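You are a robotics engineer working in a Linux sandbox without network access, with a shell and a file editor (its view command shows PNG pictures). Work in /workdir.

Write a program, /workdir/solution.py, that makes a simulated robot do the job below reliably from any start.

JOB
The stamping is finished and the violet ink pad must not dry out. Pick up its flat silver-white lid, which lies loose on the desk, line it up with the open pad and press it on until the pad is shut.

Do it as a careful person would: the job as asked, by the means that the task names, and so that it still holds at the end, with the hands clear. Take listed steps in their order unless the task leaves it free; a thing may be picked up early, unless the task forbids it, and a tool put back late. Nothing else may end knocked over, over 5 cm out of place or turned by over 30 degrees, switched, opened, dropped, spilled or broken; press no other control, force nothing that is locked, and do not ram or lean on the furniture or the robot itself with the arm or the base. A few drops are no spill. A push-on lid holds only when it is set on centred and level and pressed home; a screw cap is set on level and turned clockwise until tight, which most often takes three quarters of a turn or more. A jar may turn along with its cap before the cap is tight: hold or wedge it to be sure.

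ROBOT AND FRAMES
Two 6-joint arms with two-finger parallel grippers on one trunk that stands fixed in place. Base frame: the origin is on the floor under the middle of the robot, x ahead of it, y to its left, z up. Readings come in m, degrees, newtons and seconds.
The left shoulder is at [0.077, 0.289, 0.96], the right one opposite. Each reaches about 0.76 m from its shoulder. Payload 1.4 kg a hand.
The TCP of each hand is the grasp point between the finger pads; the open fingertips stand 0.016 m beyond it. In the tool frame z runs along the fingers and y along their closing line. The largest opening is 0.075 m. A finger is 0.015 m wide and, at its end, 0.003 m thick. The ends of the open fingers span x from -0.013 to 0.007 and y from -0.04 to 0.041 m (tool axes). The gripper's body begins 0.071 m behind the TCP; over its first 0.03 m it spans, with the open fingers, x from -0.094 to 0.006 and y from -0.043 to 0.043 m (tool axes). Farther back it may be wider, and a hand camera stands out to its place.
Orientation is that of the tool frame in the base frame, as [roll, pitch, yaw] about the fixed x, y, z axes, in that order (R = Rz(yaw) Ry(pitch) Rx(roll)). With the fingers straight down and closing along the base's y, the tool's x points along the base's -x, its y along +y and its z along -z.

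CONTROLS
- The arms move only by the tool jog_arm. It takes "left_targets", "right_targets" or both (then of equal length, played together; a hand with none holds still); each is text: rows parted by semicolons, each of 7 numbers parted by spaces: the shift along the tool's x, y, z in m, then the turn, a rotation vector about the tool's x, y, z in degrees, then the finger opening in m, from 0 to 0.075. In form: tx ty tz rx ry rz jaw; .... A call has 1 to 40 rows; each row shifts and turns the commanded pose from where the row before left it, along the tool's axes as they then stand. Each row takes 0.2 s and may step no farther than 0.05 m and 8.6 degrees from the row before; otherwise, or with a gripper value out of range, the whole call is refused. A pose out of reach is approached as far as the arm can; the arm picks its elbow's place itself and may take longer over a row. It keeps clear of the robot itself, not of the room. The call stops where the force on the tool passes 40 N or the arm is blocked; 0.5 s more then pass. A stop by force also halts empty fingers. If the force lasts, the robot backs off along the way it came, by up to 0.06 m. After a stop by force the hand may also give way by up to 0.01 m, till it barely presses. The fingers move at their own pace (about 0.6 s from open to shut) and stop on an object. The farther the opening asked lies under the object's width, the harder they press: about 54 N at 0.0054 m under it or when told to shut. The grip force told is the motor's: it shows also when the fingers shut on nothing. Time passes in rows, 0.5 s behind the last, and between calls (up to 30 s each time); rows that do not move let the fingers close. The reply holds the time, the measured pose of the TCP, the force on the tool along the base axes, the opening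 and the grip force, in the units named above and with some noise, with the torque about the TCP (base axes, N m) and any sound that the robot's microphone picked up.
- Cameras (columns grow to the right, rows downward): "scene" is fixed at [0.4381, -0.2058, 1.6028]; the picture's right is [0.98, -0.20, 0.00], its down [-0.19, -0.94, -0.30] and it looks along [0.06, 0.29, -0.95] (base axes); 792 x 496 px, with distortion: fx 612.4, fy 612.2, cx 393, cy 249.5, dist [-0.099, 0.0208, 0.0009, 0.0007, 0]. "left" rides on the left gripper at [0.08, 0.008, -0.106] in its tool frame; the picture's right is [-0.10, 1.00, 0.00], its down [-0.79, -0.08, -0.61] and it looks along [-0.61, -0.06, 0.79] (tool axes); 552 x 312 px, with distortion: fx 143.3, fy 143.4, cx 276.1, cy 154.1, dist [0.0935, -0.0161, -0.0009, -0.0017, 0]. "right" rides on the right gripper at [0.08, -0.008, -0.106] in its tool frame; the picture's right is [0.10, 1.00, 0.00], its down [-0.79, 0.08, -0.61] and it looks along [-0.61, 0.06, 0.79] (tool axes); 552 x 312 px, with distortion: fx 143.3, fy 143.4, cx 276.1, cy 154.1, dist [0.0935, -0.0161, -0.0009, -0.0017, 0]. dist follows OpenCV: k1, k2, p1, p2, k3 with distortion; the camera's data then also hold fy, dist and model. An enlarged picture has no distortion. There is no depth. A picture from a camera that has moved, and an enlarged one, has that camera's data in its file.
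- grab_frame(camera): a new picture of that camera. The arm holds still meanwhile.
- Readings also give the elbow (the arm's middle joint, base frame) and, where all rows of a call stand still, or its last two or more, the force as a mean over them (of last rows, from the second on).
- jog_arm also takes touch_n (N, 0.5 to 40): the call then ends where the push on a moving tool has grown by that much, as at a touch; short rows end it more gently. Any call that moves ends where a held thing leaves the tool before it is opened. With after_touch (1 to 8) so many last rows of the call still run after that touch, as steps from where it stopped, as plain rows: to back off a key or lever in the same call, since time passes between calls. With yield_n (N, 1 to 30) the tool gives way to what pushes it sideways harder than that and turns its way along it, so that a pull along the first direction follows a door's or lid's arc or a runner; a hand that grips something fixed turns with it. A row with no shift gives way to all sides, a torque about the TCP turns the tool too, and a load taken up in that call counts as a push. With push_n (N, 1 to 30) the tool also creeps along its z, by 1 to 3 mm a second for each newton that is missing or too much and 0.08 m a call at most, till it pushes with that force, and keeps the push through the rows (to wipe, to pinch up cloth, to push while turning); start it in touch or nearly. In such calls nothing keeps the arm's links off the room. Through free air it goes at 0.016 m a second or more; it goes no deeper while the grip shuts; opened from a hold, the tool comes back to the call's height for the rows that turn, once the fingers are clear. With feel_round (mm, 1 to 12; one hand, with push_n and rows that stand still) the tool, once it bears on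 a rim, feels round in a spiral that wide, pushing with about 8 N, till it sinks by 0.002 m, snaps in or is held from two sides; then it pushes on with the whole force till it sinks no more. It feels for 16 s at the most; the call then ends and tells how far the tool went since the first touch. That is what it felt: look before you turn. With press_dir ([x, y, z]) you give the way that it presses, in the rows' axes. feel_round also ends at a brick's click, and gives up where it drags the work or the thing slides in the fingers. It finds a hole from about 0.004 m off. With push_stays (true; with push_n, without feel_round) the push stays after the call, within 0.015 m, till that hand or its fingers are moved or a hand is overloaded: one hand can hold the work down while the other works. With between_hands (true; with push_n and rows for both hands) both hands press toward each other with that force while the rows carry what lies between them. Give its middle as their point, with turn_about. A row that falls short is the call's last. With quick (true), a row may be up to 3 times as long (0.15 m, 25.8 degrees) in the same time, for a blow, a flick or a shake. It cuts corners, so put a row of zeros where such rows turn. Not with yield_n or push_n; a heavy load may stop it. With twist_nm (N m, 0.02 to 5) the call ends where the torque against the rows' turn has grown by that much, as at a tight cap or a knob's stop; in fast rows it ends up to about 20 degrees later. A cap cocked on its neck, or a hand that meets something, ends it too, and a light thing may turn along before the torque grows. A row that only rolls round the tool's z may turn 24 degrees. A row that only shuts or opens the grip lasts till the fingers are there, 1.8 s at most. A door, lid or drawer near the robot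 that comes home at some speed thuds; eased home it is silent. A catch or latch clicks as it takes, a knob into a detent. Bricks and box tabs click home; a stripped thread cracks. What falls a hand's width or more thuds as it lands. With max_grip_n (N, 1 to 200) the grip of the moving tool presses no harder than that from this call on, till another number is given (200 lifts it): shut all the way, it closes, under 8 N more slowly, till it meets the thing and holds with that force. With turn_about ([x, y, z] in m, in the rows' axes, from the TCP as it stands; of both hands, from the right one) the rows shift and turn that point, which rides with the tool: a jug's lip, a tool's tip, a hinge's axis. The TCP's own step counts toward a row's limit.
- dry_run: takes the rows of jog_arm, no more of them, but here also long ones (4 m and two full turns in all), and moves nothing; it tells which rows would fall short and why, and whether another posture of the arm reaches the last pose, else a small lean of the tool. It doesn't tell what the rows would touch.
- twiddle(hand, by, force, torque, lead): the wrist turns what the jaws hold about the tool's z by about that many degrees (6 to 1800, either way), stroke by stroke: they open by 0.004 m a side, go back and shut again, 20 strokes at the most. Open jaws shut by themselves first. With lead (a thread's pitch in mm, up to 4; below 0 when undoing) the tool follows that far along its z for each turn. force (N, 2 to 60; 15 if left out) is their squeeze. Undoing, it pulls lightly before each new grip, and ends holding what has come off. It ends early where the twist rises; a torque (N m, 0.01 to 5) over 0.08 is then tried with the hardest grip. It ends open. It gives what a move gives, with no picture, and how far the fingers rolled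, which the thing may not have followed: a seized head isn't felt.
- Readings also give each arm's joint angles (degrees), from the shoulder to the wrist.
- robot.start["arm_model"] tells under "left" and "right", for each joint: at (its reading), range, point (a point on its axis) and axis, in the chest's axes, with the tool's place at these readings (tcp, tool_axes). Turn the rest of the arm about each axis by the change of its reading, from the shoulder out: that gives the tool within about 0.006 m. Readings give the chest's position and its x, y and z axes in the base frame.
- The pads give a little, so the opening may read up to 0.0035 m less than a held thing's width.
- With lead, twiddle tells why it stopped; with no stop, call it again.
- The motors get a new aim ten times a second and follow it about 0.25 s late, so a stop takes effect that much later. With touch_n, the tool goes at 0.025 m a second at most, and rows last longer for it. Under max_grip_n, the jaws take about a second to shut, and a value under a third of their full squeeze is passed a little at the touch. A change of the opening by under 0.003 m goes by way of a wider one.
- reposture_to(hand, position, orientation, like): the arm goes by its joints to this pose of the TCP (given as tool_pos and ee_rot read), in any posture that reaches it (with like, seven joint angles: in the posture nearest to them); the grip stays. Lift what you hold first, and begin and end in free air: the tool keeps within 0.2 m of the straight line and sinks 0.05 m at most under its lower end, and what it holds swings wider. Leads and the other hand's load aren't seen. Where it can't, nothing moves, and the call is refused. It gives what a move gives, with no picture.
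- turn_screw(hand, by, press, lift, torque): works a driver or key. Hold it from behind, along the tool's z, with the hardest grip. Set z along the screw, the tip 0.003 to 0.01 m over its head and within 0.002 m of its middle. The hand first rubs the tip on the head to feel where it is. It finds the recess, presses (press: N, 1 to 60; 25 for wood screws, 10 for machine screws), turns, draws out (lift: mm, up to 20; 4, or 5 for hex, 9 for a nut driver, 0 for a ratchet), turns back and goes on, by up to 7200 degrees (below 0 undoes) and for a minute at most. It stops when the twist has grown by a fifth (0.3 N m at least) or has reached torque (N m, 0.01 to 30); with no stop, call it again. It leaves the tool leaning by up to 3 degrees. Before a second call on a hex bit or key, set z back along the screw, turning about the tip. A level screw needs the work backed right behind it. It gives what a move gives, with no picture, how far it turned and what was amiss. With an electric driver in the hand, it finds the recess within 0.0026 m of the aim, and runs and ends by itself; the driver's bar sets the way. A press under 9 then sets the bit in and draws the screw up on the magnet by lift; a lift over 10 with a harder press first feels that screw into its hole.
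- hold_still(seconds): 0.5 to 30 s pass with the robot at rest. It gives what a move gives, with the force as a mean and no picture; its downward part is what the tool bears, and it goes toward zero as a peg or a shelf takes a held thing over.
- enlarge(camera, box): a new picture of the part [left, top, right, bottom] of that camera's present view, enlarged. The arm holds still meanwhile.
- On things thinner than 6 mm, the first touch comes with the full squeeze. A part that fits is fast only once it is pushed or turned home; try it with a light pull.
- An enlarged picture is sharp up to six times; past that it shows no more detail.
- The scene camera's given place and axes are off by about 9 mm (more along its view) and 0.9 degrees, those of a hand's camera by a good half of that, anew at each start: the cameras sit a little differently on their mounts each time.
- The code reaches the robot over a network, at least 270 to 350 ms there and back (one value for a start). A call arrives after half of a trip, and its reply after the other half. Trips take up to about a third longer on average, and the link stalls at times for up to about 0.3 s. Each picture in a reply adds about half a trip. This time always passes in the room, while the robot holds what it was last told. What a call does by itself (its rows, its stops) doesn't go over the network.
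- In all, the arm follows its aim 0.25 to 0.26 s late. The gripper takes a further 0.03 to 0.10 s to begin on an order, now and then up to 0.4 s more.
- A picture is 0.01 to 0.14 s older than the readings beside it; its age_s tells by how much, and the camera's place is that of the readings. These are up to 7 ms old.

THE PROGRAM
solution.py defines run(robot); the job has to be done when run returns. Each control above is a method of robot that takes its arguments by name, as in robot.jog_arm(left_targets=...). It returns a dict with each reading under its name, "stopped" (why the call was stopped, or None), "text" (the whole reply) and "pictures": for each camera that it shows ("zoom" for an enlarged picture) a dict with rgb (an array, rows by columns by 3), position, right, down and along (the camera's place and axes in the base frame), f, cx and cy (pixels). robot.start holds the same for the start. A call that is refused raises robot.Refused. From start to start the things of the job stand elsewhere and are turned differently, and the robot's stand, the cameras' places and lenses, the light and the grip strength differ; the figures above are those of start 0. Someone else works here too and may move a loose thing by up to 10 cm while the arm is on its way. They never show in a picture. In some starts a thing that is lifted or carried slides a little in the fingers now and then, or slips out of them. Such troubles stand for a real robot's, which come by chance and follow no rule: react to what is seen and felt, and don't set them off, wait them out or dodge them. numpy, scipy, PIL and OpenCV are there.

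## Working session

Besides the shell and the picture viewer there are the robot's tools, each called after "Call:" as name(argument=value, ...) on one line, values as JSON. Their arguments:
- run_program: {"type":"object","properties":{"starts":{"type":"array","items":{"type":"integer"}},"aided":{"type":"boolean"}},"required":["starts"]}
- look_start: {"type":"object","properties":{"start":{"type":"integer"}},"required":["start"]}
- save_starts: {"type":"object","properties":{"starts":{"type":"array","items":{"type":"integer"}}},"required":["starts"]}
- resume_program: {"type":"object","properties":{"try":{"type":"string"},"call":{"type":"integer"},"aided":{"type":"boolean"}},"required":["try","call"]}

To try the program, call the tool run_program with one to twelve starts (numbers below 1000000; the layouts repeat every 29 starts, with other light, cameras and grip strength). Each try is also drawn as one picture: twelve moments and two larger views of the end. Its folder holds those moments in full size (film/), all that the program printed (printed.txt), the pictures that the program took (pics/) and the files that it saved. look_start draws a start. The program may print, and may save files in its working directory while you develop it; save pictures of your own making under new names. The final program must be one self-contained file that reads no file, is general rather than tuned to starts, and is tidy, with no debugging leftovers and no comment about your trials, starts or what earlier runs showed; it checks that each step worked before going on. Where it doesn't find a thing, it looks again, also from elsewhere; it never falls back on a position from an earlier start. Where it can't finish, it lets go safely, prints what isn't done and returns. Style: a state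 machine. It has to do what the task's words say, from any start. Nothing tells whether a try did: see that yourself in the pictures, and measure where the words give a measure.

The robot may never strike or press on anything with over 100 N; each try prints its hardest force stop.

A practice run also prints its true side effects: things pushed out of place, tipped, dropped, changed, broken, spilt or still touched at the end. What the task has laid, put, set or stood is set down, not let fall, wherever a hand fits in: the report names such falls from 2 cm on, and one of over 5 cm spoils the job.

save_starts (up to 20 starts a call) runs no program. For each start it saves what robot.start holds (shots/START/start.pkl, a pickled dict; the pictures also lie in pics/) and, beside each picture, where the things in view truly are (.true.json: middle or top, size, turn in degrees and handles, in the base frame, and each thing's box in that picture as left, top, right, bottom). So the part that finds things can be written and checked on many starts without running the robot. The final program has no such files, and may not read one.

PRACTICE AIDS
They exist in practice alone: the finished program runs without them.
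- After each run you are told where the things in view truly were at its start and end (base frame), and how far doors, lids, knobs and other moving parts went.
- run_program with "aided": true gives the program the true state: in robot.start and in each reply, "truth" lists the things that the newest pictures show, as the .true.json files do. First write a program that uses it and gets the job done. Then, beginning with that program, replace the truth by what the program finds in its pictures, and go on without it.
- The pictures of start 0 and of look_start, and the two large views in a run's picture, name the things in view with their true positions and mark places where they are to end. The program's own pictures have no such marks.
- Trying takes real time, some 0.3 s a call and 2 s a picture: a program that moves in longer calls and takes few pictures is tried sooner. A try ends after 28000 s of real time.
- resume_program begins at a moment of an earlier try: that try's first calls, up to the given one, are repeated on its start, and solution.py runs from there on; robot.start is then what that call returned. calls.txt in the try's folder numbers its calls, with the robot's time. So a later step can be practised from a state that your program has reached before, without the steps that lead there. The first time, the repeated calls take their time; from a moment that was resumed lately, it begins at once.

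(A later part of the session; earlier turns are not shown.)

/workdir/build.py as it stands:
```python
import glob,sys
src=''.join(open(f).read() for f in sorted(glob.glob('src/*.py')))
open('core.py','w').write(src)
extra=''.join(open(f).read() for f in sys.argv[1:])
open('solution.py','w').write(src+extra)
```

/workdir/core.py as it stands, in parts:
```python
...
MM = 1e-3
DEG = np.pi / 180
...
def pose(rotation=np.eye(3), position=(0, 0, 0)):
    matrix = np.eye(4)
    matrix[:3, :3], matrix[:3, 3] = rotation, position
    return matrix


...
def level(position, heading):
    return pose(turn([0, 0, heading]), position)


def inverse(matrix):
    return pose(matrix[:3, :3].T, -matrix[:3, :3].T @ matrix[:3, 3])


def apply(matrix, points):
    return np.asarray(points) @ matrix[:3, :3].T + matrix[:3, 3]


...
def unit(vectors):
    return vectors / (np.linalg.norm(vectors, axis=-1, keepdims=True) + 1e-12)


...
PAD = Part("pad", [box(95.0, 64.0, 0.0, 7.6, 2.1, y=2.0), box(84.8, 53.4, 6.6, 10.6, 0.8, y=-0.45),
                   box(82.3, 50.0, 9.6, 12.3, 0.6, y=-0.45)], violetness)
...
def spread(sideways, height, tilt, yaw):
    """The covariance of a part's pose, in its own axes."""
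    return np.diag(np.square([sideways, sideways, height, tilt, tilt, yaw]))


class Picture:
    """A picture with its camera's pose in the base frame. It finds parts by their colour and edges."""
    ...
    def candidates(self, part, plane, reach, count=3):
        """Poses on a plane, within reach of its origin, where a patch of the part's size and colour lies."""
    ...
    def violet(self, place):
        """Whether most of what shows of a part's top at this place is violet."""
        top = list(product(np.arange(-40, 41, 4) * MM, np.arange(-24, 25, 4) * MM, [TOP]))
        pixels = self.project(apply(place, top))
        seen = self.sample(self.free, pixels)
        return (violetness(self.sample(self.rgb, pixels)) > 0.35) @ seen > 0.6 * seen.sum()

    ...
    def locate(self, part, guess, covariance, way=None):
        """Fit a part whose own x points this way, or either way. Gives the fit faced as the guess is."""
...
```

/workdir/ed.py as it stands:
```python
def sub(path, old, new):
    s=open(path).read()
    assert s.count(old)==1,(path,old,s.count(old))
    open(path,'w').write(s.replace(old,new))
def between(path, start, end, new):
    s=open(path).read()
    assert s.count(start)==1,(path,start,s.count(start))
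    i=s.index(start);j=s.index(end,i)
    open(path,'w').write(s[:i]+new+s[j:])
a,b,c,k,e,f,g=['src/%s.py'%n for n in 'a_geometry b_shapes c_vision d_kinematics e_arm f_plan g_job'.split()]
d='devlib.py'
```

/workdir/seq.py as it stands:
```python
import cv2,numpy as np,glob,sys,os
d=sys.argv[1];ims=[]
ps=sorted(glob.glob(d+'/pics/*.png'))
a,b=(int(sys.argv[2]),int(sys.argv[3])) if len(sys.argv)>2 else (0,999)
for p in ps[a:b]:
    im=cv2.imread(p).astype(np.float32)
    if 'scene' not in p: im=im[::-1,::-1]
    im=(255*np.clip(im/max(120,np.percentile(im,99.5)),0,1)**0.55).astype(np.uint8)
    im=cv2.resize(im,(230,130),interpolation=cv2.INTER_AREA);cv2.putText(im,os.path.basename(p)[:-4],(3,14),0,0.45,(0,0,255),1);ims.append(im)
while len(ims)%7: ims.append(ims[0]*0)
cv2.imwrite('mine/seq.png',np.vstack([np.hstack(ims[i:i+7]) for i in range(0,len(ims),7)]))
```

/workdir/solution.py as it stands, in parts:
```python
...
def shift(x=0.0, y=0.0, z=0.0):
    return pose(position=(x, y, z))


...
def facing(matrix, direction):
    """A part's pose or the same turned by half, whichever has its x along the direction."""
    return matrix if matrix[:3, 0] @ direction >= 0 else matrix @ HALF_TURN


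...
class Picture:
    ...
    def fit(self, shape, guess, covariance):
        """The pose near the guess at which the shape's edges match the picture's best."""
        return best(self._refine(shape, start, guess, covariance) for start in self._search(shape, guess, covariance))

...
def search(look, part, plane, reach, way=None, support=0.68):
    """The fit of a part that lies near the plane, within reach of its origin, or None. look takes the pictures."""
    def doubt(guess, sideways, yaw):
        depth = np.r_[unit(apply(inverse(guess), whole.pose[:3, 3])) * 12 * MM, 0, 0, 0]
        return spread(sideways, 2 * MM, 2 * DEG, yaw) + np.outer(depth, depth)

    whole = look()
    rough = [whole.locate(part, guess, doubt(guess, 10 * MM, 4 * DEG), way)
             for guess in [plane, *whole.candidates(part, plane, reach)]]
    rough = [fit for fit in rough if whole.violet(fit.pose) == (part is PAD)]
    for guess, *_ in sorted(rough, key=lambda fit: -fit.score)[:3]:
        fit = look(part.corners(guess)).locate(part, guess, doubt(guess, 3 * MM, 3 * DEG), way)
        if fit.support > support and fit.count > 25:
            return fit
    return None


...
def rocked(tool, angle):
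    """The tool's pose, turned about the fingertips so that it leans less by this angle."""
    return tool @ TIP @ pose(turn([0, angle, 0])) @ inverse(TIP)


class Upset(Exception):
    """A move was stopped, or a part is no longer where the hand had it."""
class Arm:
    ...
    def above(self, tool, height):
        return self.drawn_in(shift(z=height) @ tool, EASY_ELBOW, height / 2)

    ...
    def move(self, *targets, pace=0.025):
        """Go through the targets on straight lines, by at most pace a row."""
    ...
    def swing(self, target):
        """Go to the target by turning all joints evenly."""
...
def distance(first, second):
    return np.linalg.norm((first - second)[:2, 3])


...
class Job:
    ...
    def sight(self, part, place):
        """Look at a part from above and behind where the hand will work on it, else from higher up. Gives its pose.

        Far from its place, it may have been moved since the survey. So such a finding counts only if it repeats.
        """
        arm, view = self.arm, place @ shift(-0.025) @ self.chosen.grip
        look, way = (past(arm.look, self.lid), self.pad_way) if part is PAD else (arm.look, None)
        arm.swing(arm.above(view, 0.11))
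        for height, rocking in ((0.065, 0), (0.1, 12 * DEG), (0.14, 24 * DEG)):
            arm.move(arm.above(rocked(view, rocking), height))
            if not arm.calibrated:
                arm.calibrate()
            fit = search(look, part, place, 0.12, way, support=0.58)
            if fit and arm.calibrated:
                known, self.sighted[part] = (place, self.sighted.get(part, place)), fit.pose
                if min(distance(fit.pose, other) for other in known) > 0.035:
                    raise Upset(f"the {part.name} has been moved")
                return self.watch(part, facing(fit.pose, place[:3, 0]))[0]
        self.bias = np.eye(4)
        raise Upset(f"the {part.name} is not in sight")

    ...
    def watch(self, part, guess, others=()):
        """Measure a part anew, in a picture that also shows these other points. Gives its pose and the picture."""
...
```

```bash
cd /workdir && python3 seq.py runs/052_start168 0 21 && ls runs/052_start168/pics | head -40 | tr '\n' ' '
```

```text
000_left.json 000_left.png 000_right.json 000_right.png 000_scene.json 000_scene.png 003_scene.json 003_scene.png 004_zoom.json 004_zoom.png 005_scene.json 005_scene.png 006_zoom.json 006_zoom.png 007_scene.json 007_scene.png 011_zoom.json 011_zoom.png 012_left.json 012_left.png 013_zoom.json 013_zoom.png 014_zoom.json 014_zoom.png 017_left.json 017_left.png 018_zoom.json 018_zoom.png 019_zoom.json 019_zoom.png 022_left.json 022_left.png 023_zoom.json 023_zoom.png 029_scene.json 029_scene.png 030_zoom.json 030_zoom.png 031_scene.json 031_scene.png 
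```

View /workdir/mine/seq.png

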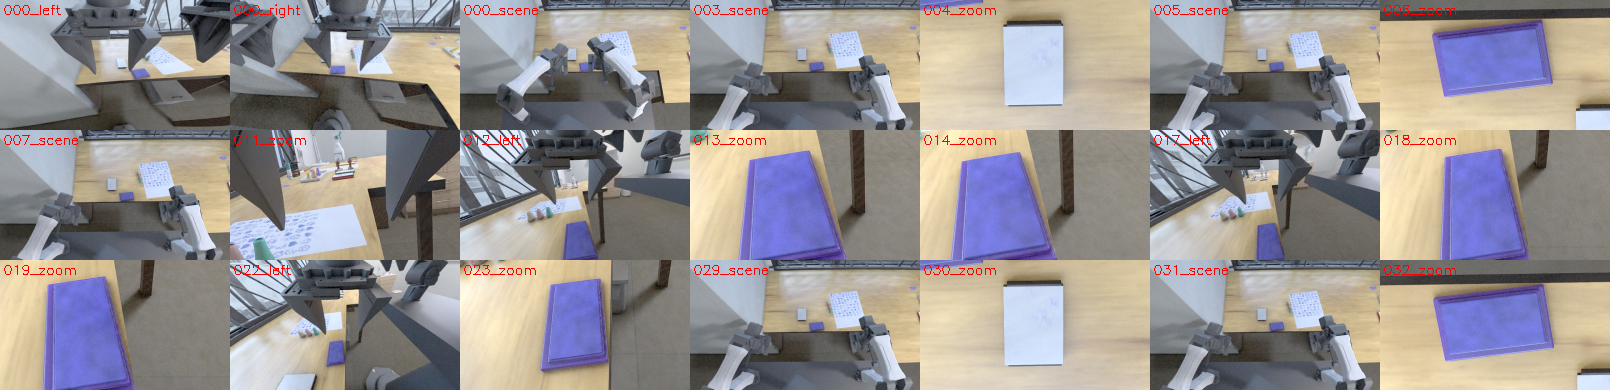

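```bash
cd /workdir && cat > t61.py <<'EOF'
from core import *
import json,time
np.set_printoptions(precision=1,suppress=True)
def six(T): return np.r_[T[:3,3]*1e3,Rotation.from_matrix(T[:3,:3]).as_euler('xyz',degrees=True)].round(1)
def load(p):
    d=json.load(open(p+'.json'));d['rgb']=cv2.imread(p+'.png')[:,:,::-1].copy();return Picture(d)
plane=level((0.438,-0.097,0.76),-83.2*DEG)
for n in ('012','017','022'):
    whole=load('runs/052_start168/pics/%s_left'%n)
    def doubt(guess, sideways, yaw):
        depth = np.r_[unit(apply(inverse(guess), whole.pose[:3, 3])) * 12 * MM, 0, 0, 0]
        return spread(sideways, 2 * MM, 2 * DEG, yaw) + np.outer(depth, depth)
    cs=whole.candidates(PAD,plane,0.12)
    for g in [plane,*cs,*[pose(plane[:3,:3],c[:3,3]) for c in cs]]:
        t=time.time();f=whole.locate(PAD,g,doubt(g,10*MM,4*DEG))
        print(n,six(g),six(f.pose),'%.2f %.0f %.1f'%(f.support,f.count,f.score),whole.violet(f.pose),'%.1fs'%(time.time()-t))
EOF
python3 t61.py
```

```text
012 [438.  -97.  760.    0.    0.  -83.2] [ 438.  -107.4  753.8   -0.5   -0.4  -81.4] 0.36 100 13.7 False 0.6s
012 [431.1 -39.4 760.    0.    0.  -59.2] [430.9 -38.8 759.4   0.    0.1 -59.2] 0.21 69 -18.2 True 0.6s
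012 [420.4  -0.4 760.    0.    0.  -53.2] [419.9 -16.2 778.3  -0.1  -0.6 -53.8] 0.15 58 -30.5 True 0.7s
012 [ 445.2 -174.7  760.     0.     0.  -107.2] [ 454.8 -187.8  760.9   -0.1    0.2 -107.2] 0.16 102 -39.0 False 0.7s
012 [431.1 -39.4 760.    0.    0.  -83.2] [429.9 -44.9 754.   -0.6   0.3 -83.1] 0.75 66 100.8 True 0.6s
012 [420.4  -0.4 760.    0.    0.  -83.2] [432.8 -17.5 777.6   0.2  -0.7 -82.6] 0.48 64 38.7 True 0.6s
012 [ 445.2 -174.7  760.     0.     0.   -83.2] [ 447.1 -197.4  760.9    0.4    1.1  -83.5] 0.33 104 8.5 False 0.6s
017 [438.  -97.  760.    0.    0.  -83.2] [ 436.4 -110.4  757.    -0.4   -0.4  -80.8] 0.35 98 16.3 False 0.6s
017 [427.2 -39.9 760.    0.    0.  -59.2] [428.7 -39.2 758.6   0.1  -0.  -59.8] 0.21 69 -17.1 True 0.7s
017 [418.5  -0.6 760.    0.    0.  -53.2] [414.5  -2.3 770.4  -0.2  -0.1 -53.7] 0.13 62 -28.6 True 0.6s
017 [ 448.4 -184.4  760.     0.     0.   -47.2] [ 459.7 -189.5  759.8    0.     0.   -47.4] 0.17 103 -35.0 False 0.6s
017 [427.2 -39.9 760.    0.    0.  -83.2] [426.6 -40.3 758.1  -0.5   0.2 -82.7] 0.74 65 93.0 True 0.6s
017 [418.5  -0.6 760.    0.    0.  -83.2] [426.9 -37.4 764.1  -0.4  -0.8 -81.5] 0.67 64 82.4 True 0.6s
017 [ 448.4 -184.4  760.     0.     0.   -83.2] [ 443.6 -206.   760.7   -0.1    0.7  -82.9] 0.38 100 21.8 False 0.5s
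022 [438.  -97.  760.    0.    0.  -83.2] [426.8 -40.7 763.2  -0.3  -0.2 -82.2] 0.62 98 101.9 True 0.6s
022 [426.9 -37.9 760.    0.    0.  -83.2] [427.5 -42.3 756.6  -0.1   0.7 -82.3] 0.75 98 155.0 True 0.5s
022 [412.3   0.6 760.    0.    0.  -35.2] [426.  -33.6 766.6  -0.   -0.  -35.2] 0.24 98 -22.5 True 0.6s
022 [ 456.4 -183.4  760.     0.     0.  -167.2] [ 459.  -190.8  762.8   -0.1    0.1 -169. ] 0.49 100 53.4 False 0.5s
022 [426.9 -37.9 760.    0.    0.  -83.2] [427.5 -42.3 756.6  -0.1   0.7 -82.3] 0.75 98 155.0 True 0.5s
022 [412.3   0.6 760.    0.    0.  -83.2] [427.4 -41.8 757.9  -0.1   1.3 -82.4] 0.76 98 151.8 True 0.6s
022 [ 456.4 -183.4  760.     0.     0.   -83.2] [ 441.6 -207.2  761.9    0.1    0.7  -82.8] 0.38 101 19.3 False 0.5s
```

```bash
cd /workdir && cat > t62.py <<'EOF'
from ed import *
sub(c,'''    rough = [whole.locate(part, guess, doubt(guess, 10 * MM, 4 * DEG), way)
             for guess in [plane, *whole.candidates(part, plane, reach)]]
''','''    patches = whole.candidates(part, plane, reach)
    unturned = [pose(plane[:3, :3], patch[:3, 3]) for patch in patches[:1]]
    rough = [whole.locate(part, guess, doubt(guess, 10 * MM, 4 * DEG), way) for guess in [plane, *patches, *unturned]]
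''')
sub(g,'''        arm, view = self.arm, place @ shift(-0.025) @ self.chosen.grip
''','''        arm, view = self.arm, shift(-0.025) @ self.chosen.grip
''')
sub(g,'arm.swing(arm.above(view, 0.11))','arm.swing(arm.above(place @ view, 0.11))')
sub(g,'arm.move(arm.above(rocked(view, rocking), height))','arm.move(arm.above(rocked(place @ view, rocking), height))')
sub(g,'''                known, self.sighted[part] = (place, self.sighted.get(part, place)), fit.pose
                if min(distance(fit.pose, other) for other in known) > 0.035:
                    raise Upset(f"the {part.name} has been moved")
                return self.watch(part, facing(fit.pose, place[:3, 0]))[0]
''','''                found, before = facing(fit.pose, place[:3, 0]), self.sighted.get(part, place)
                self.sighted[part] = found
                if distance(found, place) > 0.035:
                    if distance(found, before) > 0.035:
                        raise Upset(f"the {part.name} has been moved")
                    arm.move(arm.above(found @ view, 0.065))
                return self.watch(part, found)[0]
''')
EOF
python3 t62.py && python3 build.py && awk 'length>120' solution.py; python3 build.py devlib.py
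```

```text
(no output)
```

Call:
run_program(starts=[168,172,173,174,175,176,177,178,179,180,181,182], aided=true)

```text
start 168: the program ran to its end; ended at 221 s after 108 calls; force stops 0; side effects: none; picture: runs/053_start168/film.png
truly, at the start (base frame, m): violet ink pad middle [0.431, -0.07, 0.766], turned -173.0 degrees; lid of the violet ink pad middle [0.53, 0.03, 0.766], turned -90.0 degrees; teal smile stamp middle [0.553, -0.173, 0.782], turned -90.0 degrees; pink wink stamp middle [0.588, -0.165, 0.782], turned -50.0 degrees; cream heart stamp middle [0.621, -0.159, 0.782], turned -100.0 degrees; half stamped sheet middle [0.573, -0.291, 0.76], its own corners [[0.413, -0.205, 0.76], [0.439, -0.414, 0.76], [0.734, -0.377, 0.76], [0.708, -0.169, 0.761]], 100% lying open
truly, at the end (base frame, m): violet ink pad middle [0.503, -0.081, 0.766], turned -169.0 degrees; lid of the violet ink pad middle [0.501, -0.082, 0.77], turned 11.0 degrees; teal smile stamp middle [0.553, -0.173, 0.782], turned -90.0 degrees; cover of the teal stamp middle [0.553, -0.173, 0.763], turned -90.0 degrees; half stamped sheet middle [0.573, -0.291, 0.76], its own corners [[0.413, -0.205, 0.76], [0.439, -0.414, 0.76], [0.734, -0.377, 0.76], [0.708, -0.169, 0.761]], 100% lying open
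The pad is shut.
SP (shut left t33 a-5 h-83 s0.41) approach <the pad has been moved> recover SP (shut left t33 a-5 h-83 s0.41) approach <the pad is not where it was> recover SP (shut right t30 a-5 h102 s0.28) AG CAS CAS <snap> release withdraw t=221

start 172: the program ran to its end; ended at 109 s after 54 calls; force stops 0; side effects: none; picture: runs/053_start172/film.png
truly, at the start (base frame, m): violet ink pad middle [0.428, -0.042, 0.766], turned 93.0 degrees; teal smile stamp middle [0.553, -0.123, 0.782], turned -90.0 degrees; cover of the teal stamp middle [0.553, -0.123, 0.763], turned -90.0 degrees; pink wink stamp middle [0.588, -0.115, 0.782], turned -50.0 degrees; cover of the pink stamp middle [0.588, -0.115, 0.763], turned -50.0 degrees; lid of the violet ink pad middle [0.53, 0.08, 0.766], turned -90.0 degrees; half stamped sheet middle [0.573, -0.241, 0.76], its own corners [[0.413, -0.155, 0.76], [0.439, -0.364, 0.76], [0.734, -0.327, 0.76], [0.708, -0.119, 0.761]], 100% lying open; cream heart stamp middle [0.621, -0.109, 0.782], turned -100.0 degrees; cover of the cream stamp middle [0.621, -0.109, 0.763], turned -100.0 degrees
truly, at the end (base frame, m): violet ink pad middle [0.429, -0.042, 0.766], turned 92.0 degrees; lid of the violet ink pad middle [0.429, -0.04, 0.77], turned -88.0 degrees; teal smile stamp middle [0.553, -0.123, 0.782], turned -90.0 degrees; half stamped sheet middle [0.573, -0.241, 0.76], its own corners [[0.413, -0.155, 0.76], [0.439, -0.364, 0.76], [0.734, -0.327, 0.76], [0.708, -0.119, 0.761]], 100% lying open
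The pad is shut.
SP (shut left t30 a-5 h3 s0.46) AG CAS <snap> release withdraw t=108

start 173: the program ran to its end; ended at 108 s after 53 calls; force stops 0; side effects: none; picture: runs/053_start173/film.png
truly, at the start (base frame, m): violet ink pad middle [0.52, -0.022, 0.766], turned 84.0 degrees; teal smile stamp middle [0.503, -0.123, 0.782], turned -90.0 degrees; lid of the violet ink pad middle [0.48, 0.08, 0.766], turned -90.0 degrees; pink wink stamp middle [0.538, -0.115, 0.782], turned -50.0 degrees; half stamped sheet middle [0.523, -0.241, 0.76], its own corners [[0.363, -0.155, 0.76], [0.389, -0.364, 0.76], [0.684, -0.327, 0.76], [0.658, -0.119, 0.761]], 100% lying open; cream heart stamp middle [0.571, -0.109, 0.782], turned -100.0 degrees
truly, at the end (base frame, m): violet ink pad middle [0.522, -0.024, 0.766], turned 84.0 degrees; half stamped sheet middle [0.523, -0.241, 0.76], its own corners [[0.363, -0.155, 0.76], [0.389, -0.364, 0.76], [0.684, -0.327, 0.76], [0.658, -0.119, 0.761]], 100% lying open; teal smile stamp middle [0.503, -0.123, 0.782], turned -90.0 degrees; cover of the teal stamp middle [0.503, -0.123, 0.763], turned -90.0 degrees; pink wink stamp middle [0.538, -0.115, 0.782], turned -50.0 degrees; cover of the pink stamp middle [0.538, -0.115, 0.763], turned -50.0 degrees
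The pad is shut.
SP (shut left t30 a-5 h-5 s0.46) AG CAS <snap> release withdraw t=107

start 174: the program ran to its end; ended at 169 s after 86 calls; force stops 0; side effects: none; picture: runs/053_start174/film.png
truly, at the start (base frame, m): violet ink pad middle [0.657, -0.058, 0.766], turned 33.0 degrees; lid of the violet ink pad middle [0.53, 0.03, 0.766], turned -90.0 degrees; teal smile stamp middle [0.553, -0.173, 0.782], turned -90.0 degrees; pink wink stamp middle [0.588, -0.165, 0.782], turned -50.0 degrees; cream heart stamp middle [0.621, -0.159, 0.782], turned -100.0 degrees; half stamped sheet middle [0.573, -0.291, 0.76], its own corners [[0.413, -0.205, 0.76], [0.439, -0.414, 0.76], [0.734, -0.377, 0.76], [0.708, -0.169, 0.761]], 100% lying open
truly, at the end (base frame, m): violet ink pad middle [0.627, -0.041, 0.766], turned 52.0 degrees; teal smile stamp middle [0.553, -0.173, 0.782], turned -90.0 degrees; cover of the teal stamp middle [0.553, -0.173, 0.763], turned -90.0 degrees; half stamped sheet middle [0.573, -0.291, 0.76], its own corners [[0.413, -0.205, 0.76], [0.439, -0.414, 0.76], [0.734, -0.377, 0.76], [0.708, -0.169, 0.761]], 100% lying open
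The pad is shut.
SP (fetch left t50 a-41 h-37 s-0.12) approach plan (fetch left t49 a-41 h-38 s-0.01) approach fetch SP (shut left t42 a-30 h-38 s0.09) AG CAS <snap> restore release withdraw t=169

start 175: the program ran to its end; ended at 106 s after 53 calls; force stops 0; side effects: none; picture: runs/053_start175/film.png
truly, at the start (base frame, m): violet ink pad middle [0.412, -0.052, 0.766], turned -120.0 degrees; teal smile stamp middle [0.503, -0.123, 0.782], turned -90.0 degrees; cover of the teal stamp middle [0.503, -0.123, 0.763], turned -90.0 degrees; pink wink stamp middle [0.538, -0.115, 0.782], turned -50.0 degrees; cover of the pink stamp middle [0.538, -0.115, 0.763], turned -50.0 degrees; lid of the violet ink pad middle [0.48, 0.08, 0.766], turned -90.0 degrees; cream heart stamp middle [0.571, -0.109, 0.782], turned -100.0 degrees; half stamped sheet middle [0.523, -0.241, 0.76], its own corners [[0.363, -0.155, 0.76], [0.389, -0.364, 0.76], [0.684, -0.327, 0.76], [0.658, -0.119, 0.761]], 100% lying open; cover of the cream stamp middle [0.571, -0.109, 0.763], turned -100.0 degrees
truly, at the end (base frame, m): violet ink pad middle [0.416, -0.054, 0.766], turned -120.0 degrees; lid of the violet ink pad middle [0.415, -0.056, 0.77], turned -120.0 degrees; half stamped sheet middle [0.523, -0.241, 0.76], its own corners [[0.363, -0.155, 0.76], [0.389, -0.364, 0.76], [0.684, -0.327, 0.76], [0.658, -0.119, 0.761]], 100% lying open; teal smile stamp middle [0.503, -0.123, 0.782], turned -90.0 degrees; cover of the teal stamp middle [0.503, -0.123, 0.763], turned -90.0 degrees; pink wink stamp middle [0.538, -0.115, 0.782], turned -50.0 degrees; cover of the pink stamp middle [0.538, -0.115, 0.763], turned -50.0 degrees
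The pad is shut.
SP (shut left t30 a-5 h-30 s0.45) AG CAS <snap> release withdraw t=106

start 176: the program ran to its end; ended at 104 s after 52 calls; force stops 0; side effects: none; picture: runs/053_start176/film.png
truly, at the start (base frame, m): violet ink pad middle [0.493, -0.014, 0.766], turned 87.0 degrees; teal smile stamp middle [0.503, -0.123, 0.782], turned -90.0 degrees; cover of the teal stamp middle [0.503, -0.123, 0.763], turned -90.0 degrees; pink wink stamp middle [0.538, -0.115, 0.782], turned -50.0 degrees; cover of the pink stamp middle [0.538, -0.115, 0.763], turned -50.0 degrees; lid of the violet ink pad middle [0.48, 0.08, 0.766], turned -90.0 degrees; half stamped sheet middle [0.523, -0.241, 0.76], its own corners [[0.363, -0.155, 0.76], [0.389, -0.364, 0.76], [0.684, -0.327, 0.76], [0.658, -0.119, 0.761]], 100% lying open; cream heart stamp middle [0.571, -0.109, 0.782], turned -100.0 degrees
truly, at the end (base frame, m): violet ink pad middle [0.496, -0.015, 0.766], turned 87.0 degrees; half stamped sheet middle [0.523, -0.241, 0.76], its own corners [[0.363, -0.155, 0.76], [0.389, -0.364, 0.76], [0.684, -0.327, 0.76], [0.658, -0.119, 0.761]], 100% lying open; teal smile stamp middle [0.503, -0.123, 0.782], turned -90.0 degrees; cover of the teal stamp middle [0.503, -0.123, 0.763], turned -90.0 degrees; pink wink stamp middle [0.538, -0.115, 0.782], turned -50.0 degrees; cover of the pink stamp middle [0.538, -0.115, 0.763], turned -50.0 degrees
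The pad is shut.
SP (shut left t30 a-5 h-3 s0.46) AG CAS <snap> release withdraw t=104

start 177: the program ran to its end; ended at 143 s after 70 calls; force stops 0; side effects: none; picture: runs/053_start177/film.png
truly, at the start (base frame, m): violet ink pad middle [0.377, -0.003, 0.766], turned -90.0 degrees; teal smile stamp middle [0.503, -0.123, 0.782], turned -90.0 degrees; cover of the teal stamp middle [0.503, -0.123, 0.763], turned -90.0 degrees; pink wink stamp middle [0.538, -0.115, 0.782], turned -50.0 degrees; cover of the pink stamp middle [0.538, -0.115, 0.763], turned -50.0 degrees; half stamped sheet middle [0.523, -0.241, 0.76], its own corners [[0.363, -0.155, 0.76], [0.389, -0.364, 0.76], [0.684, -0.327, 0.76], [0.658, -0.119, 0.761]], 100% lying open; cream heart stamp middle [0.571, -0.109, 0.782], turned -100.0 degrees; lid of the violet ink pad middle [0.48, 0.08, 0.766], turned -90.0 degrees
truly, at the end (base frame, m): violet ink pad middle [0.38, -0.004, 0.766], turned -91.0 degrees; lid of the violet ink pad middle [0.38, -0.006, 0.77], turned -91.0 degrees; half stamped sheet middle [0.523, -0.241, 0.76], its own corners [[0.363, -0.155, 0.76], [0.389, -0.364, 0.76], [0.684, -0.327, 0.76], [0.658, -0.119, 0.761]], 100% lying open; teal smile stamp middle [0.503, -0.123, 0.782], turned -90.0 degrees; cover of the teal stamp middle [0.503, -0.123, 0.763], turned -90.0 degrees; pink wink stamp middle [0.538, -0.115, 0.782], turned -50.0 degrees
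The pad is shut.
SP (shut left t30 a-5 h-2 s0.46) approach <the pad has been moved> recover SP (shut left t30 a-5 h-2 s0.46) AG CAS <snap> release withdraw t=143

start 178: the program ran to its end; ended at 122 s after 60 calls; force stops 0; side effects: none; picture: runs/053_start178/film.png
truly, at the start (base frame, m): violet ink pad middle [0.54, -0.07, 0.766], turned 158.0 degrees; teal smile stamp middle [0.503, -0.173, 0.782], turned -90.0 degrees; cover of the teal stamp middle [0.503, -0.173, 0.763], turned -90.0 degrees; lid of the violet ink pad middle [0.48, 0.03, 0.766], turned -90.0 degrees; pink wink stamp middle [0.538, -0.165, 0.782], turned -50.0 degrees; cream heart stamp middle [0.571, -0.159, 0.782], turned -100.0 degrees; half stamped sheet middle [0.523, -0.291, 0.76], its own corners [[0.363, -0.205, 0.76], [0.389, -0.414, 0.76], [0.684, -0.377, 0.76], [0.658, -0.169, 0.761]], 100% lying open
truly, at the end (base frame, m): violet ink pad middle [0.543, -0.069, 0.766], turned 157.0 degrees; teal smile stamp middle [0.503, -0.173, 0.782], turned -90.0 degrees; cover of the teal stamp middle [0.503, -0.173, 0.763], turned -90.0 degrees; half stamped sheet middle [0.523, -0.291, 0.76], its own corners [[0.363, -0.205, 0.76], [0.389, -0.414, 0.76], [0.684, -0.377, 0.76], [0.658, -0.169, 0.761]], 100% lying open; pink wink stamp middle [0.538, -0.165, 0.782], turned -50.0 degrees; cream heart stamp middle [0.571, -0.159, 0.782], turned -100.0 degrees
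The pad is shut.
SP (shut right t30 a-5 h67 s0.44) AG CAS <snap> release withdraw t=122

start 179: the program ran to its end; ended at 114 s after 57 calls; force stops 0; side effects: none; picture: runs/053_start179/film.png
truly, at the start (base frame, m): violet ink pad middle [0.607, -0.078, 0.766], turned 94.0 degrees; teal smile stamp middle [0.553, -0.173, 0.782], turned -90.0 degrees; cover of the teal stamp middle [0.553, -0.173, 0.763], turned -90.0 degrees; half stamped sheet middle [0.573, -0.291, 0.76], its own corners [[0.413, -0.205, 0.76], [0.439, -0.414, 0.76], [0.734, -0.377, 0.76], [0.708, -0.169, 0.761]], 100% lying open; pink wink stamp middle [0.588, -0.165, 0.782], turned -50.0 degrees; cream heart stamp middle [0.621, -0.159, 0.782], turned -100.0 degrees; lid of the violet ink pad middle [0.53, 0.03, 0.766], turned -90.0 degrees
truly, at the end (base frame, m): violet ink pad middle [0.609, -0.077, 0.766], turned 95.0 degrees; teal smile stamp middle [0.553, -0.173, 0.782], turned -90.0 degrees; half stamped sheet middle [0.573, -0.291, 0.76], its own corners [[0.413, -0.205, 0.76], [0.439, -0.414, 0.76], [0.734, -0.377, 0.76], [0.708, -0.169, 0.761]], 100% lying open
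The pad is shut.
SP (shut right t39 a-5 h4 s0.40) AG CAS <snap> release withdraw t=114

start 180: the program ran to its end; ended at 109 s after 54 calls; force stops 0; side effects: none; picture: runs/053_start180/film.png
truly, at the start (base frame, m): violet ink pad middle [0.57, -0.017, 0.766], turned -105.0 degrees; teal smile stamp middle [0.553, -0.123, 0.782], turned -90.0 degrees; pink wink stamp middle [0.588, -0.115, 0.782], turned -50.0 degrees; half stamped sheet middle [0.573, -0.241, 0.76], its own corners [[0.413, -0.155, 0.76], [0.439, -0.364, 0.76], [0.734, -0.327, 0.76], [0.708, -0.119, 0.761]], 100% lying open; cream heart stamp middle [0.621, -0.109, 0.782], turned -100.0 degrees; cover of the cream stamp middle [0.621, -0.109, 0.763], turned -100.0 degrees; lid of the violet ink pad middle [0.53, 0.08, 0.766], turned -90.0 degrees
truly, at the end (base frame, m): violet ink pad middle [0.574, -0.018, 0.766], turned -105.0 degrees; half stamped sheet middle [0.573, -0.241, 0.76], its own corners [[0.413, -0.155, 0.76], [0.439, -0.364, 0.76], [0.734, -0.327, 0.76], [0.708, -0.119, 0.761]], 100% lying open; teal smile stamp middle [0.553, -0.123, 0.782], turned -90.0 degrees
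The pad is shut.
SP (shut left t39 a-5 h-14 s0.40) AG CAS <snap> release withdraw t=109

start 181: the program ran to its end; ended at 103 s after 52 calls; force stops 0; side effects: none; picture: runs/053_start181/film.png
truly, at the start (base frame, m): violet ink pad middle [0.418, -0.048, 0.766], turned 28.0 degrees; lid of the violet ink pad middle [0.48, 0.08, 0.766], turned -90.0 degrees; teal smile stamp middle [0.503, -0.123, 0.782], turned -90.0 degrees; cover of the teal stamp middle [0.503, -0.123, 0.763], turned -90.0 degrees; pink wink stamp middle [0.538, -0.115, 0.782], turned -50.0 degrees; cover of the pink stamp middle [0.538, -0.115, 0.763], turned -50.0 degrees; half stamped sheet middle [0.523, -0.241, 0.76], its own corners [[0.363, -0.155, 0.76], [0.389, -0.364, 0.76], [0.684, -0.327, 0.76], [0.658, -0.119, 0.761]], 100% lying open; cream heart stamp middle [0.571, -0.109, 0.782], turned -100.0 degrees; cover of the cream stamp middle [0.571, -0.109, 0.763], turned -100.0 degrees
truly, at the end (base frame, m): violet ink pad middle [0.42, -0.051, 0.766], turned 28.0 degrees; lid of the violet ink pad middle [0.422, -0.05, 0.77], turned -152.0 degrees; half stamped sheet middle [0.523, -0.241, 0.76], its own corners [[0.363, -0.155, 0.76], [0.389, -0.364, 0.76], [0.684, -0.327, 0.76], [0.658, -0.119, 0.761]], 100% lying open; teal smile stamp middle [0.503, -0.123, 0.782], turned -90.0 degrees; cover of the teal stamp middle [0.503, -0.123, 0.763], turned -90.0 degrees; pink wink stamp middle [0.538, -0.115, 0.782], turned -50.0 degrees; cover of the pink stamp middle [0.538, -0.115, 0.763], turned -50.0 degrees
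The pad is shut.
SP (shut left t30 a-5 h-62 s0.44) AG CAS <snap> release withdraw t=103

start 182: the program ran to its end; ended at 104 s after 53 calls; force stops 0; side effects: none; picture: runs/053_start182/film.png
truly, at the start (base frame, m): violet ink pad middle [0.413, -0.049, 0.766], turned 60.0 degrees; lid of the violet ink pad middle [0.48, 0.08, 0.766], turned -90.0 degrees; half stamped sheet middle [0.523, -0.241, 0.76], its own corners [[0.363, -0.155, 0.76], [0.389, -0.364, 0.76], [0.684, -0.327, 0.76], [0.658, -0.119, 0.761]], 100% lying open; lid of the red ink pad middle [0.44, -0.78, 0.77], turned -86.0 degrees; teal smile stamp middle [0.503, -0.123, 0.782], turned -90.0 degrees; red ink pad middle [0.44, -0.778, 0.766], turned -86.0 degrees; pink wink stamp middle [0.538, -0.115, 0.782], turned -50.0 degrees
truly, at the end (base frame, m): violet ink pad middle [0.418, -0.054, 0.766], turned 60.0 degrees; lid of the violet ink pad middle [0.419, -0.052, 0.77], turned -120.0 degrees; half stamped sheet middle [0.523, -0.241, 0.76], its own corners [[0.363, -0.155, 0.76], [0.389, -0.364, 0.76], [0.684, -0.327, 0.76], [0.658, -0.119, 0.761]], 100% lying open; teal smile stamp middle [0.503, -0.123, 0.782], turned -90.0 degrees; cover of the teal stamp middle [0.503, -0.123, 0.763], turned -90.0 degrees; pink wink stamp middle [0.538, -0.115, 0.782], turned -50.0 degrees; cover of the pink stamp middle [0.538, -0.115, 0.763], turned -50.0 degrees
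The pad is shut.
SP (shut left t30 a-5 h-31 s0.45) AG CAS <snap> release withdraw t=103
```

```bash
cd /workdir && grep -v trail runs/053_start168/log.txt | cut -c1-190 | sed -n 1,34p; python3 seq.py runs/053_start168 7 28; python3 - <<'EOF'
import json,glob
for p in sorted(glob.glob('/workdir/runs/053_start168/pics/*.json'))[8:24]:
    d=json.load(open(p)); print(p.split('/')[-1],d.get('position'),d.get('along'))
EOF
```

```text
SURVEY t=0
   1 lid [538.3 2.8 750.7 -0.3 0.8 0.1] s0.83 n241  vio(431 -70 766 y-83 t0)
   2 pad [438.3 -97.2 750.4 0.7 -0.9 -83.2] s0.80 n98  vio(431 -70 766 y-83 t0)
PLAN t=5
   PLAN shut left t33 a-5 h-83 s0.41
APPROACH t=5
   CAL True [-5.8 -0.5 5.2 -0.1 -0.1 0.0]
   3 pad [425.2 -52.8 751.5 -2.4 -0.0 -82.8] s0.64 n72  vio(431 -70 766 y-83 t0) lid(530 30 766 y0 t0)
   UPSET the pad has been moved
RECOVER t=23
   FINGERS gap 75.1 room 49 F [0.0 0.0 0.0]
SURVEY t=30
   4 lid [538.6 2.8 750.1 -0.5 0.7 -0.0] s0.83 n244 tip [-346.7 253.4 229.1 1.0] vio(431 -70 766 y-83 t0)
   5 pad [438.1 -97.2 751.1 0.3 -0.9 -83.2] s0.80 n98  vio(431 -70 766 y-83 t0)
PLAN t=36
   PLAN shut left t33 a-5 h-83 s0.41
APPROACH t=36
   6 pad [427.0 -51.1 751.1 -2.5 0.2 -82.5] s0.66 n71  vio(431 -70 766 y-83 t0) lid(530 30 766 y0 t0)
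   7 pad [428.5 -50.9 751.4 -2.5 0.1 -82.5] s0.06 n99  vio(508 -86 766 y-78 t0) lid(530 30 766 y0 t0)
   7 pad [428.0 -51.2 751.0 -2.7 -2.0 -79.6] s0.13 n100  vio(508 -86 766 y-78 t0) lid(530 30 766 y0 t0)
   UPSET the pad is not where it was
RECOVER t=59
   FINGERS gap 75.1 room 54 F [0.0 0.0 0.0]
SURVEY t=63
   8 lid [538.9 2.8 749.3 -0.5 0.6 0.0] s0.83 n244 tip [-347.3 252.4 230.1 1.2] vio(508 -86 766 y-78 t0)
   9 pad [515.1 -113.6 750.4 0.5 -0.7 -78.2] s0.82 n98  vio(508 -86 766 y-78 t0)
PLAN t=68
   PLAN shut right t30 a-5 h102 s0.28
APPROACH t=82
   CAL True [0.0 -5.8 -9.3 0.0 0.0 -0.2]
   10 pad [508.7 -79.7 760.0 -2.5 0.2 102.8] s0.85 n77  vio(508 -86 766 y-78 t0) lid(530 30 766 y0 t0)
   11 pad [508.8 -79.9 760.3 -2.6 0.2 102.8] s0.85 n102  vio(508 -86 766 y-78 t0) lid(530 30 766 y0 t0)
   12 lid [531.5 43.6 766.5 1.6 -1.9 0.4] s0.80 n243 tip [-24.8 -2.7 75.8 28.5] vio(508 -86 766 y-78 t0) lid(530 30 766 y0 t0)
   13 lid [532.0 43.7 766.3 1.8 -2.1 0.5] s0.79 n243 tip [-25.1 -2.5 76.1 28.3] vio(508 -86 766 y-78 t0) lid(530 30 766 y0 t0)
011_zoom.json [0.4258, 0.0622, 0.9029] [0.0638, -0.9416, -0.3304]
012_left.json [0.4257, 0.0622, 0.9028] [0.0638, -0.9416, -0.3305]
013_zoom.json [0.4256, 0.0622, 0.9026] [0.0635, -0.9415, -0.3308]
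021_scene.json [0.0535, -0.0056, 1.8926] [0.3286, -0.0052, -0.9445]
022_zoom.json [0.0535, -0.0056, 1.8926] [0.3286, -0.0052, -0.9445]
023_scene.json [0.0535, -0.0056, 1.8926] [0.3286, -0.0052, -0.9445]
024_zoom.json [0.0535, -0.0056, 1.8926] [0.3286, -0.0052, -0.9445]
025_scene.json [0.0535, -0.0056, 1.8926] [0.3286, -0.0052, -0.9445]
029_left.json [0.4249, 0.0618, 0.9041] [0.0594, -0.9429, -0.3278]
030_zoom.json [0.4249, 0.0619, 0.9039] [0.0592, -0.9427, -0.3281]
032_zoom.json [0.4175, 0.1072, 0.8838] [0.0462, -0.9368, -0.3467]
040_scene.json [0.0535, -0.0056, 1.8926] [0.3286, -0.0052, -0.9445]
041_zoom.json [0.0535, -0.0056, 1.8926] [0.3286, -0.0052, -0.9445]
042_scene.json [0.0535, -0.0056, 1.8926] [0.3286, -0.0052, -0.9445]
043_zoom.json [0.0535, -0.0056, 1.8926] [0.3286, -0.0052, -0.9445]
044_scene.json [0.0535, -0.0056, 1.8926] [0.3286, -0.0052, -0.9445]
```

View /workdir/mine/seq.png

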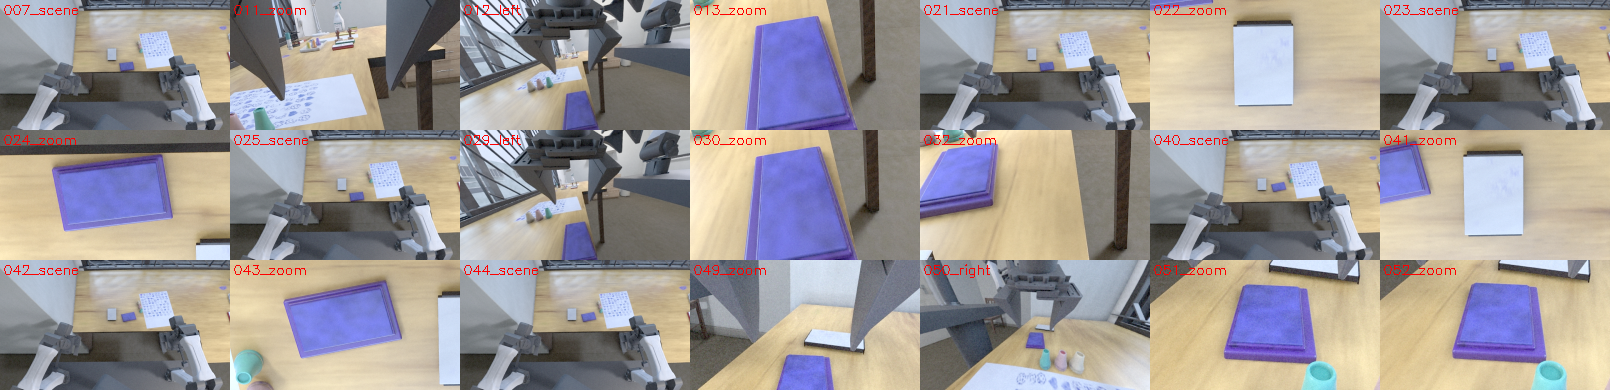

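```bash
cd /workdir && python3 build.py && md5sum solution.py && cp -r src mine/src_053 && grep -n "truth\|open(\|print(" solution.py
```

```text
d2b8564c83f4cb57e5c68b6510326656  solution.py
781:        print("The pad is shut." if self.arm.snapped else f"Not done: the pad is not shut ({self.trouble}).")
```

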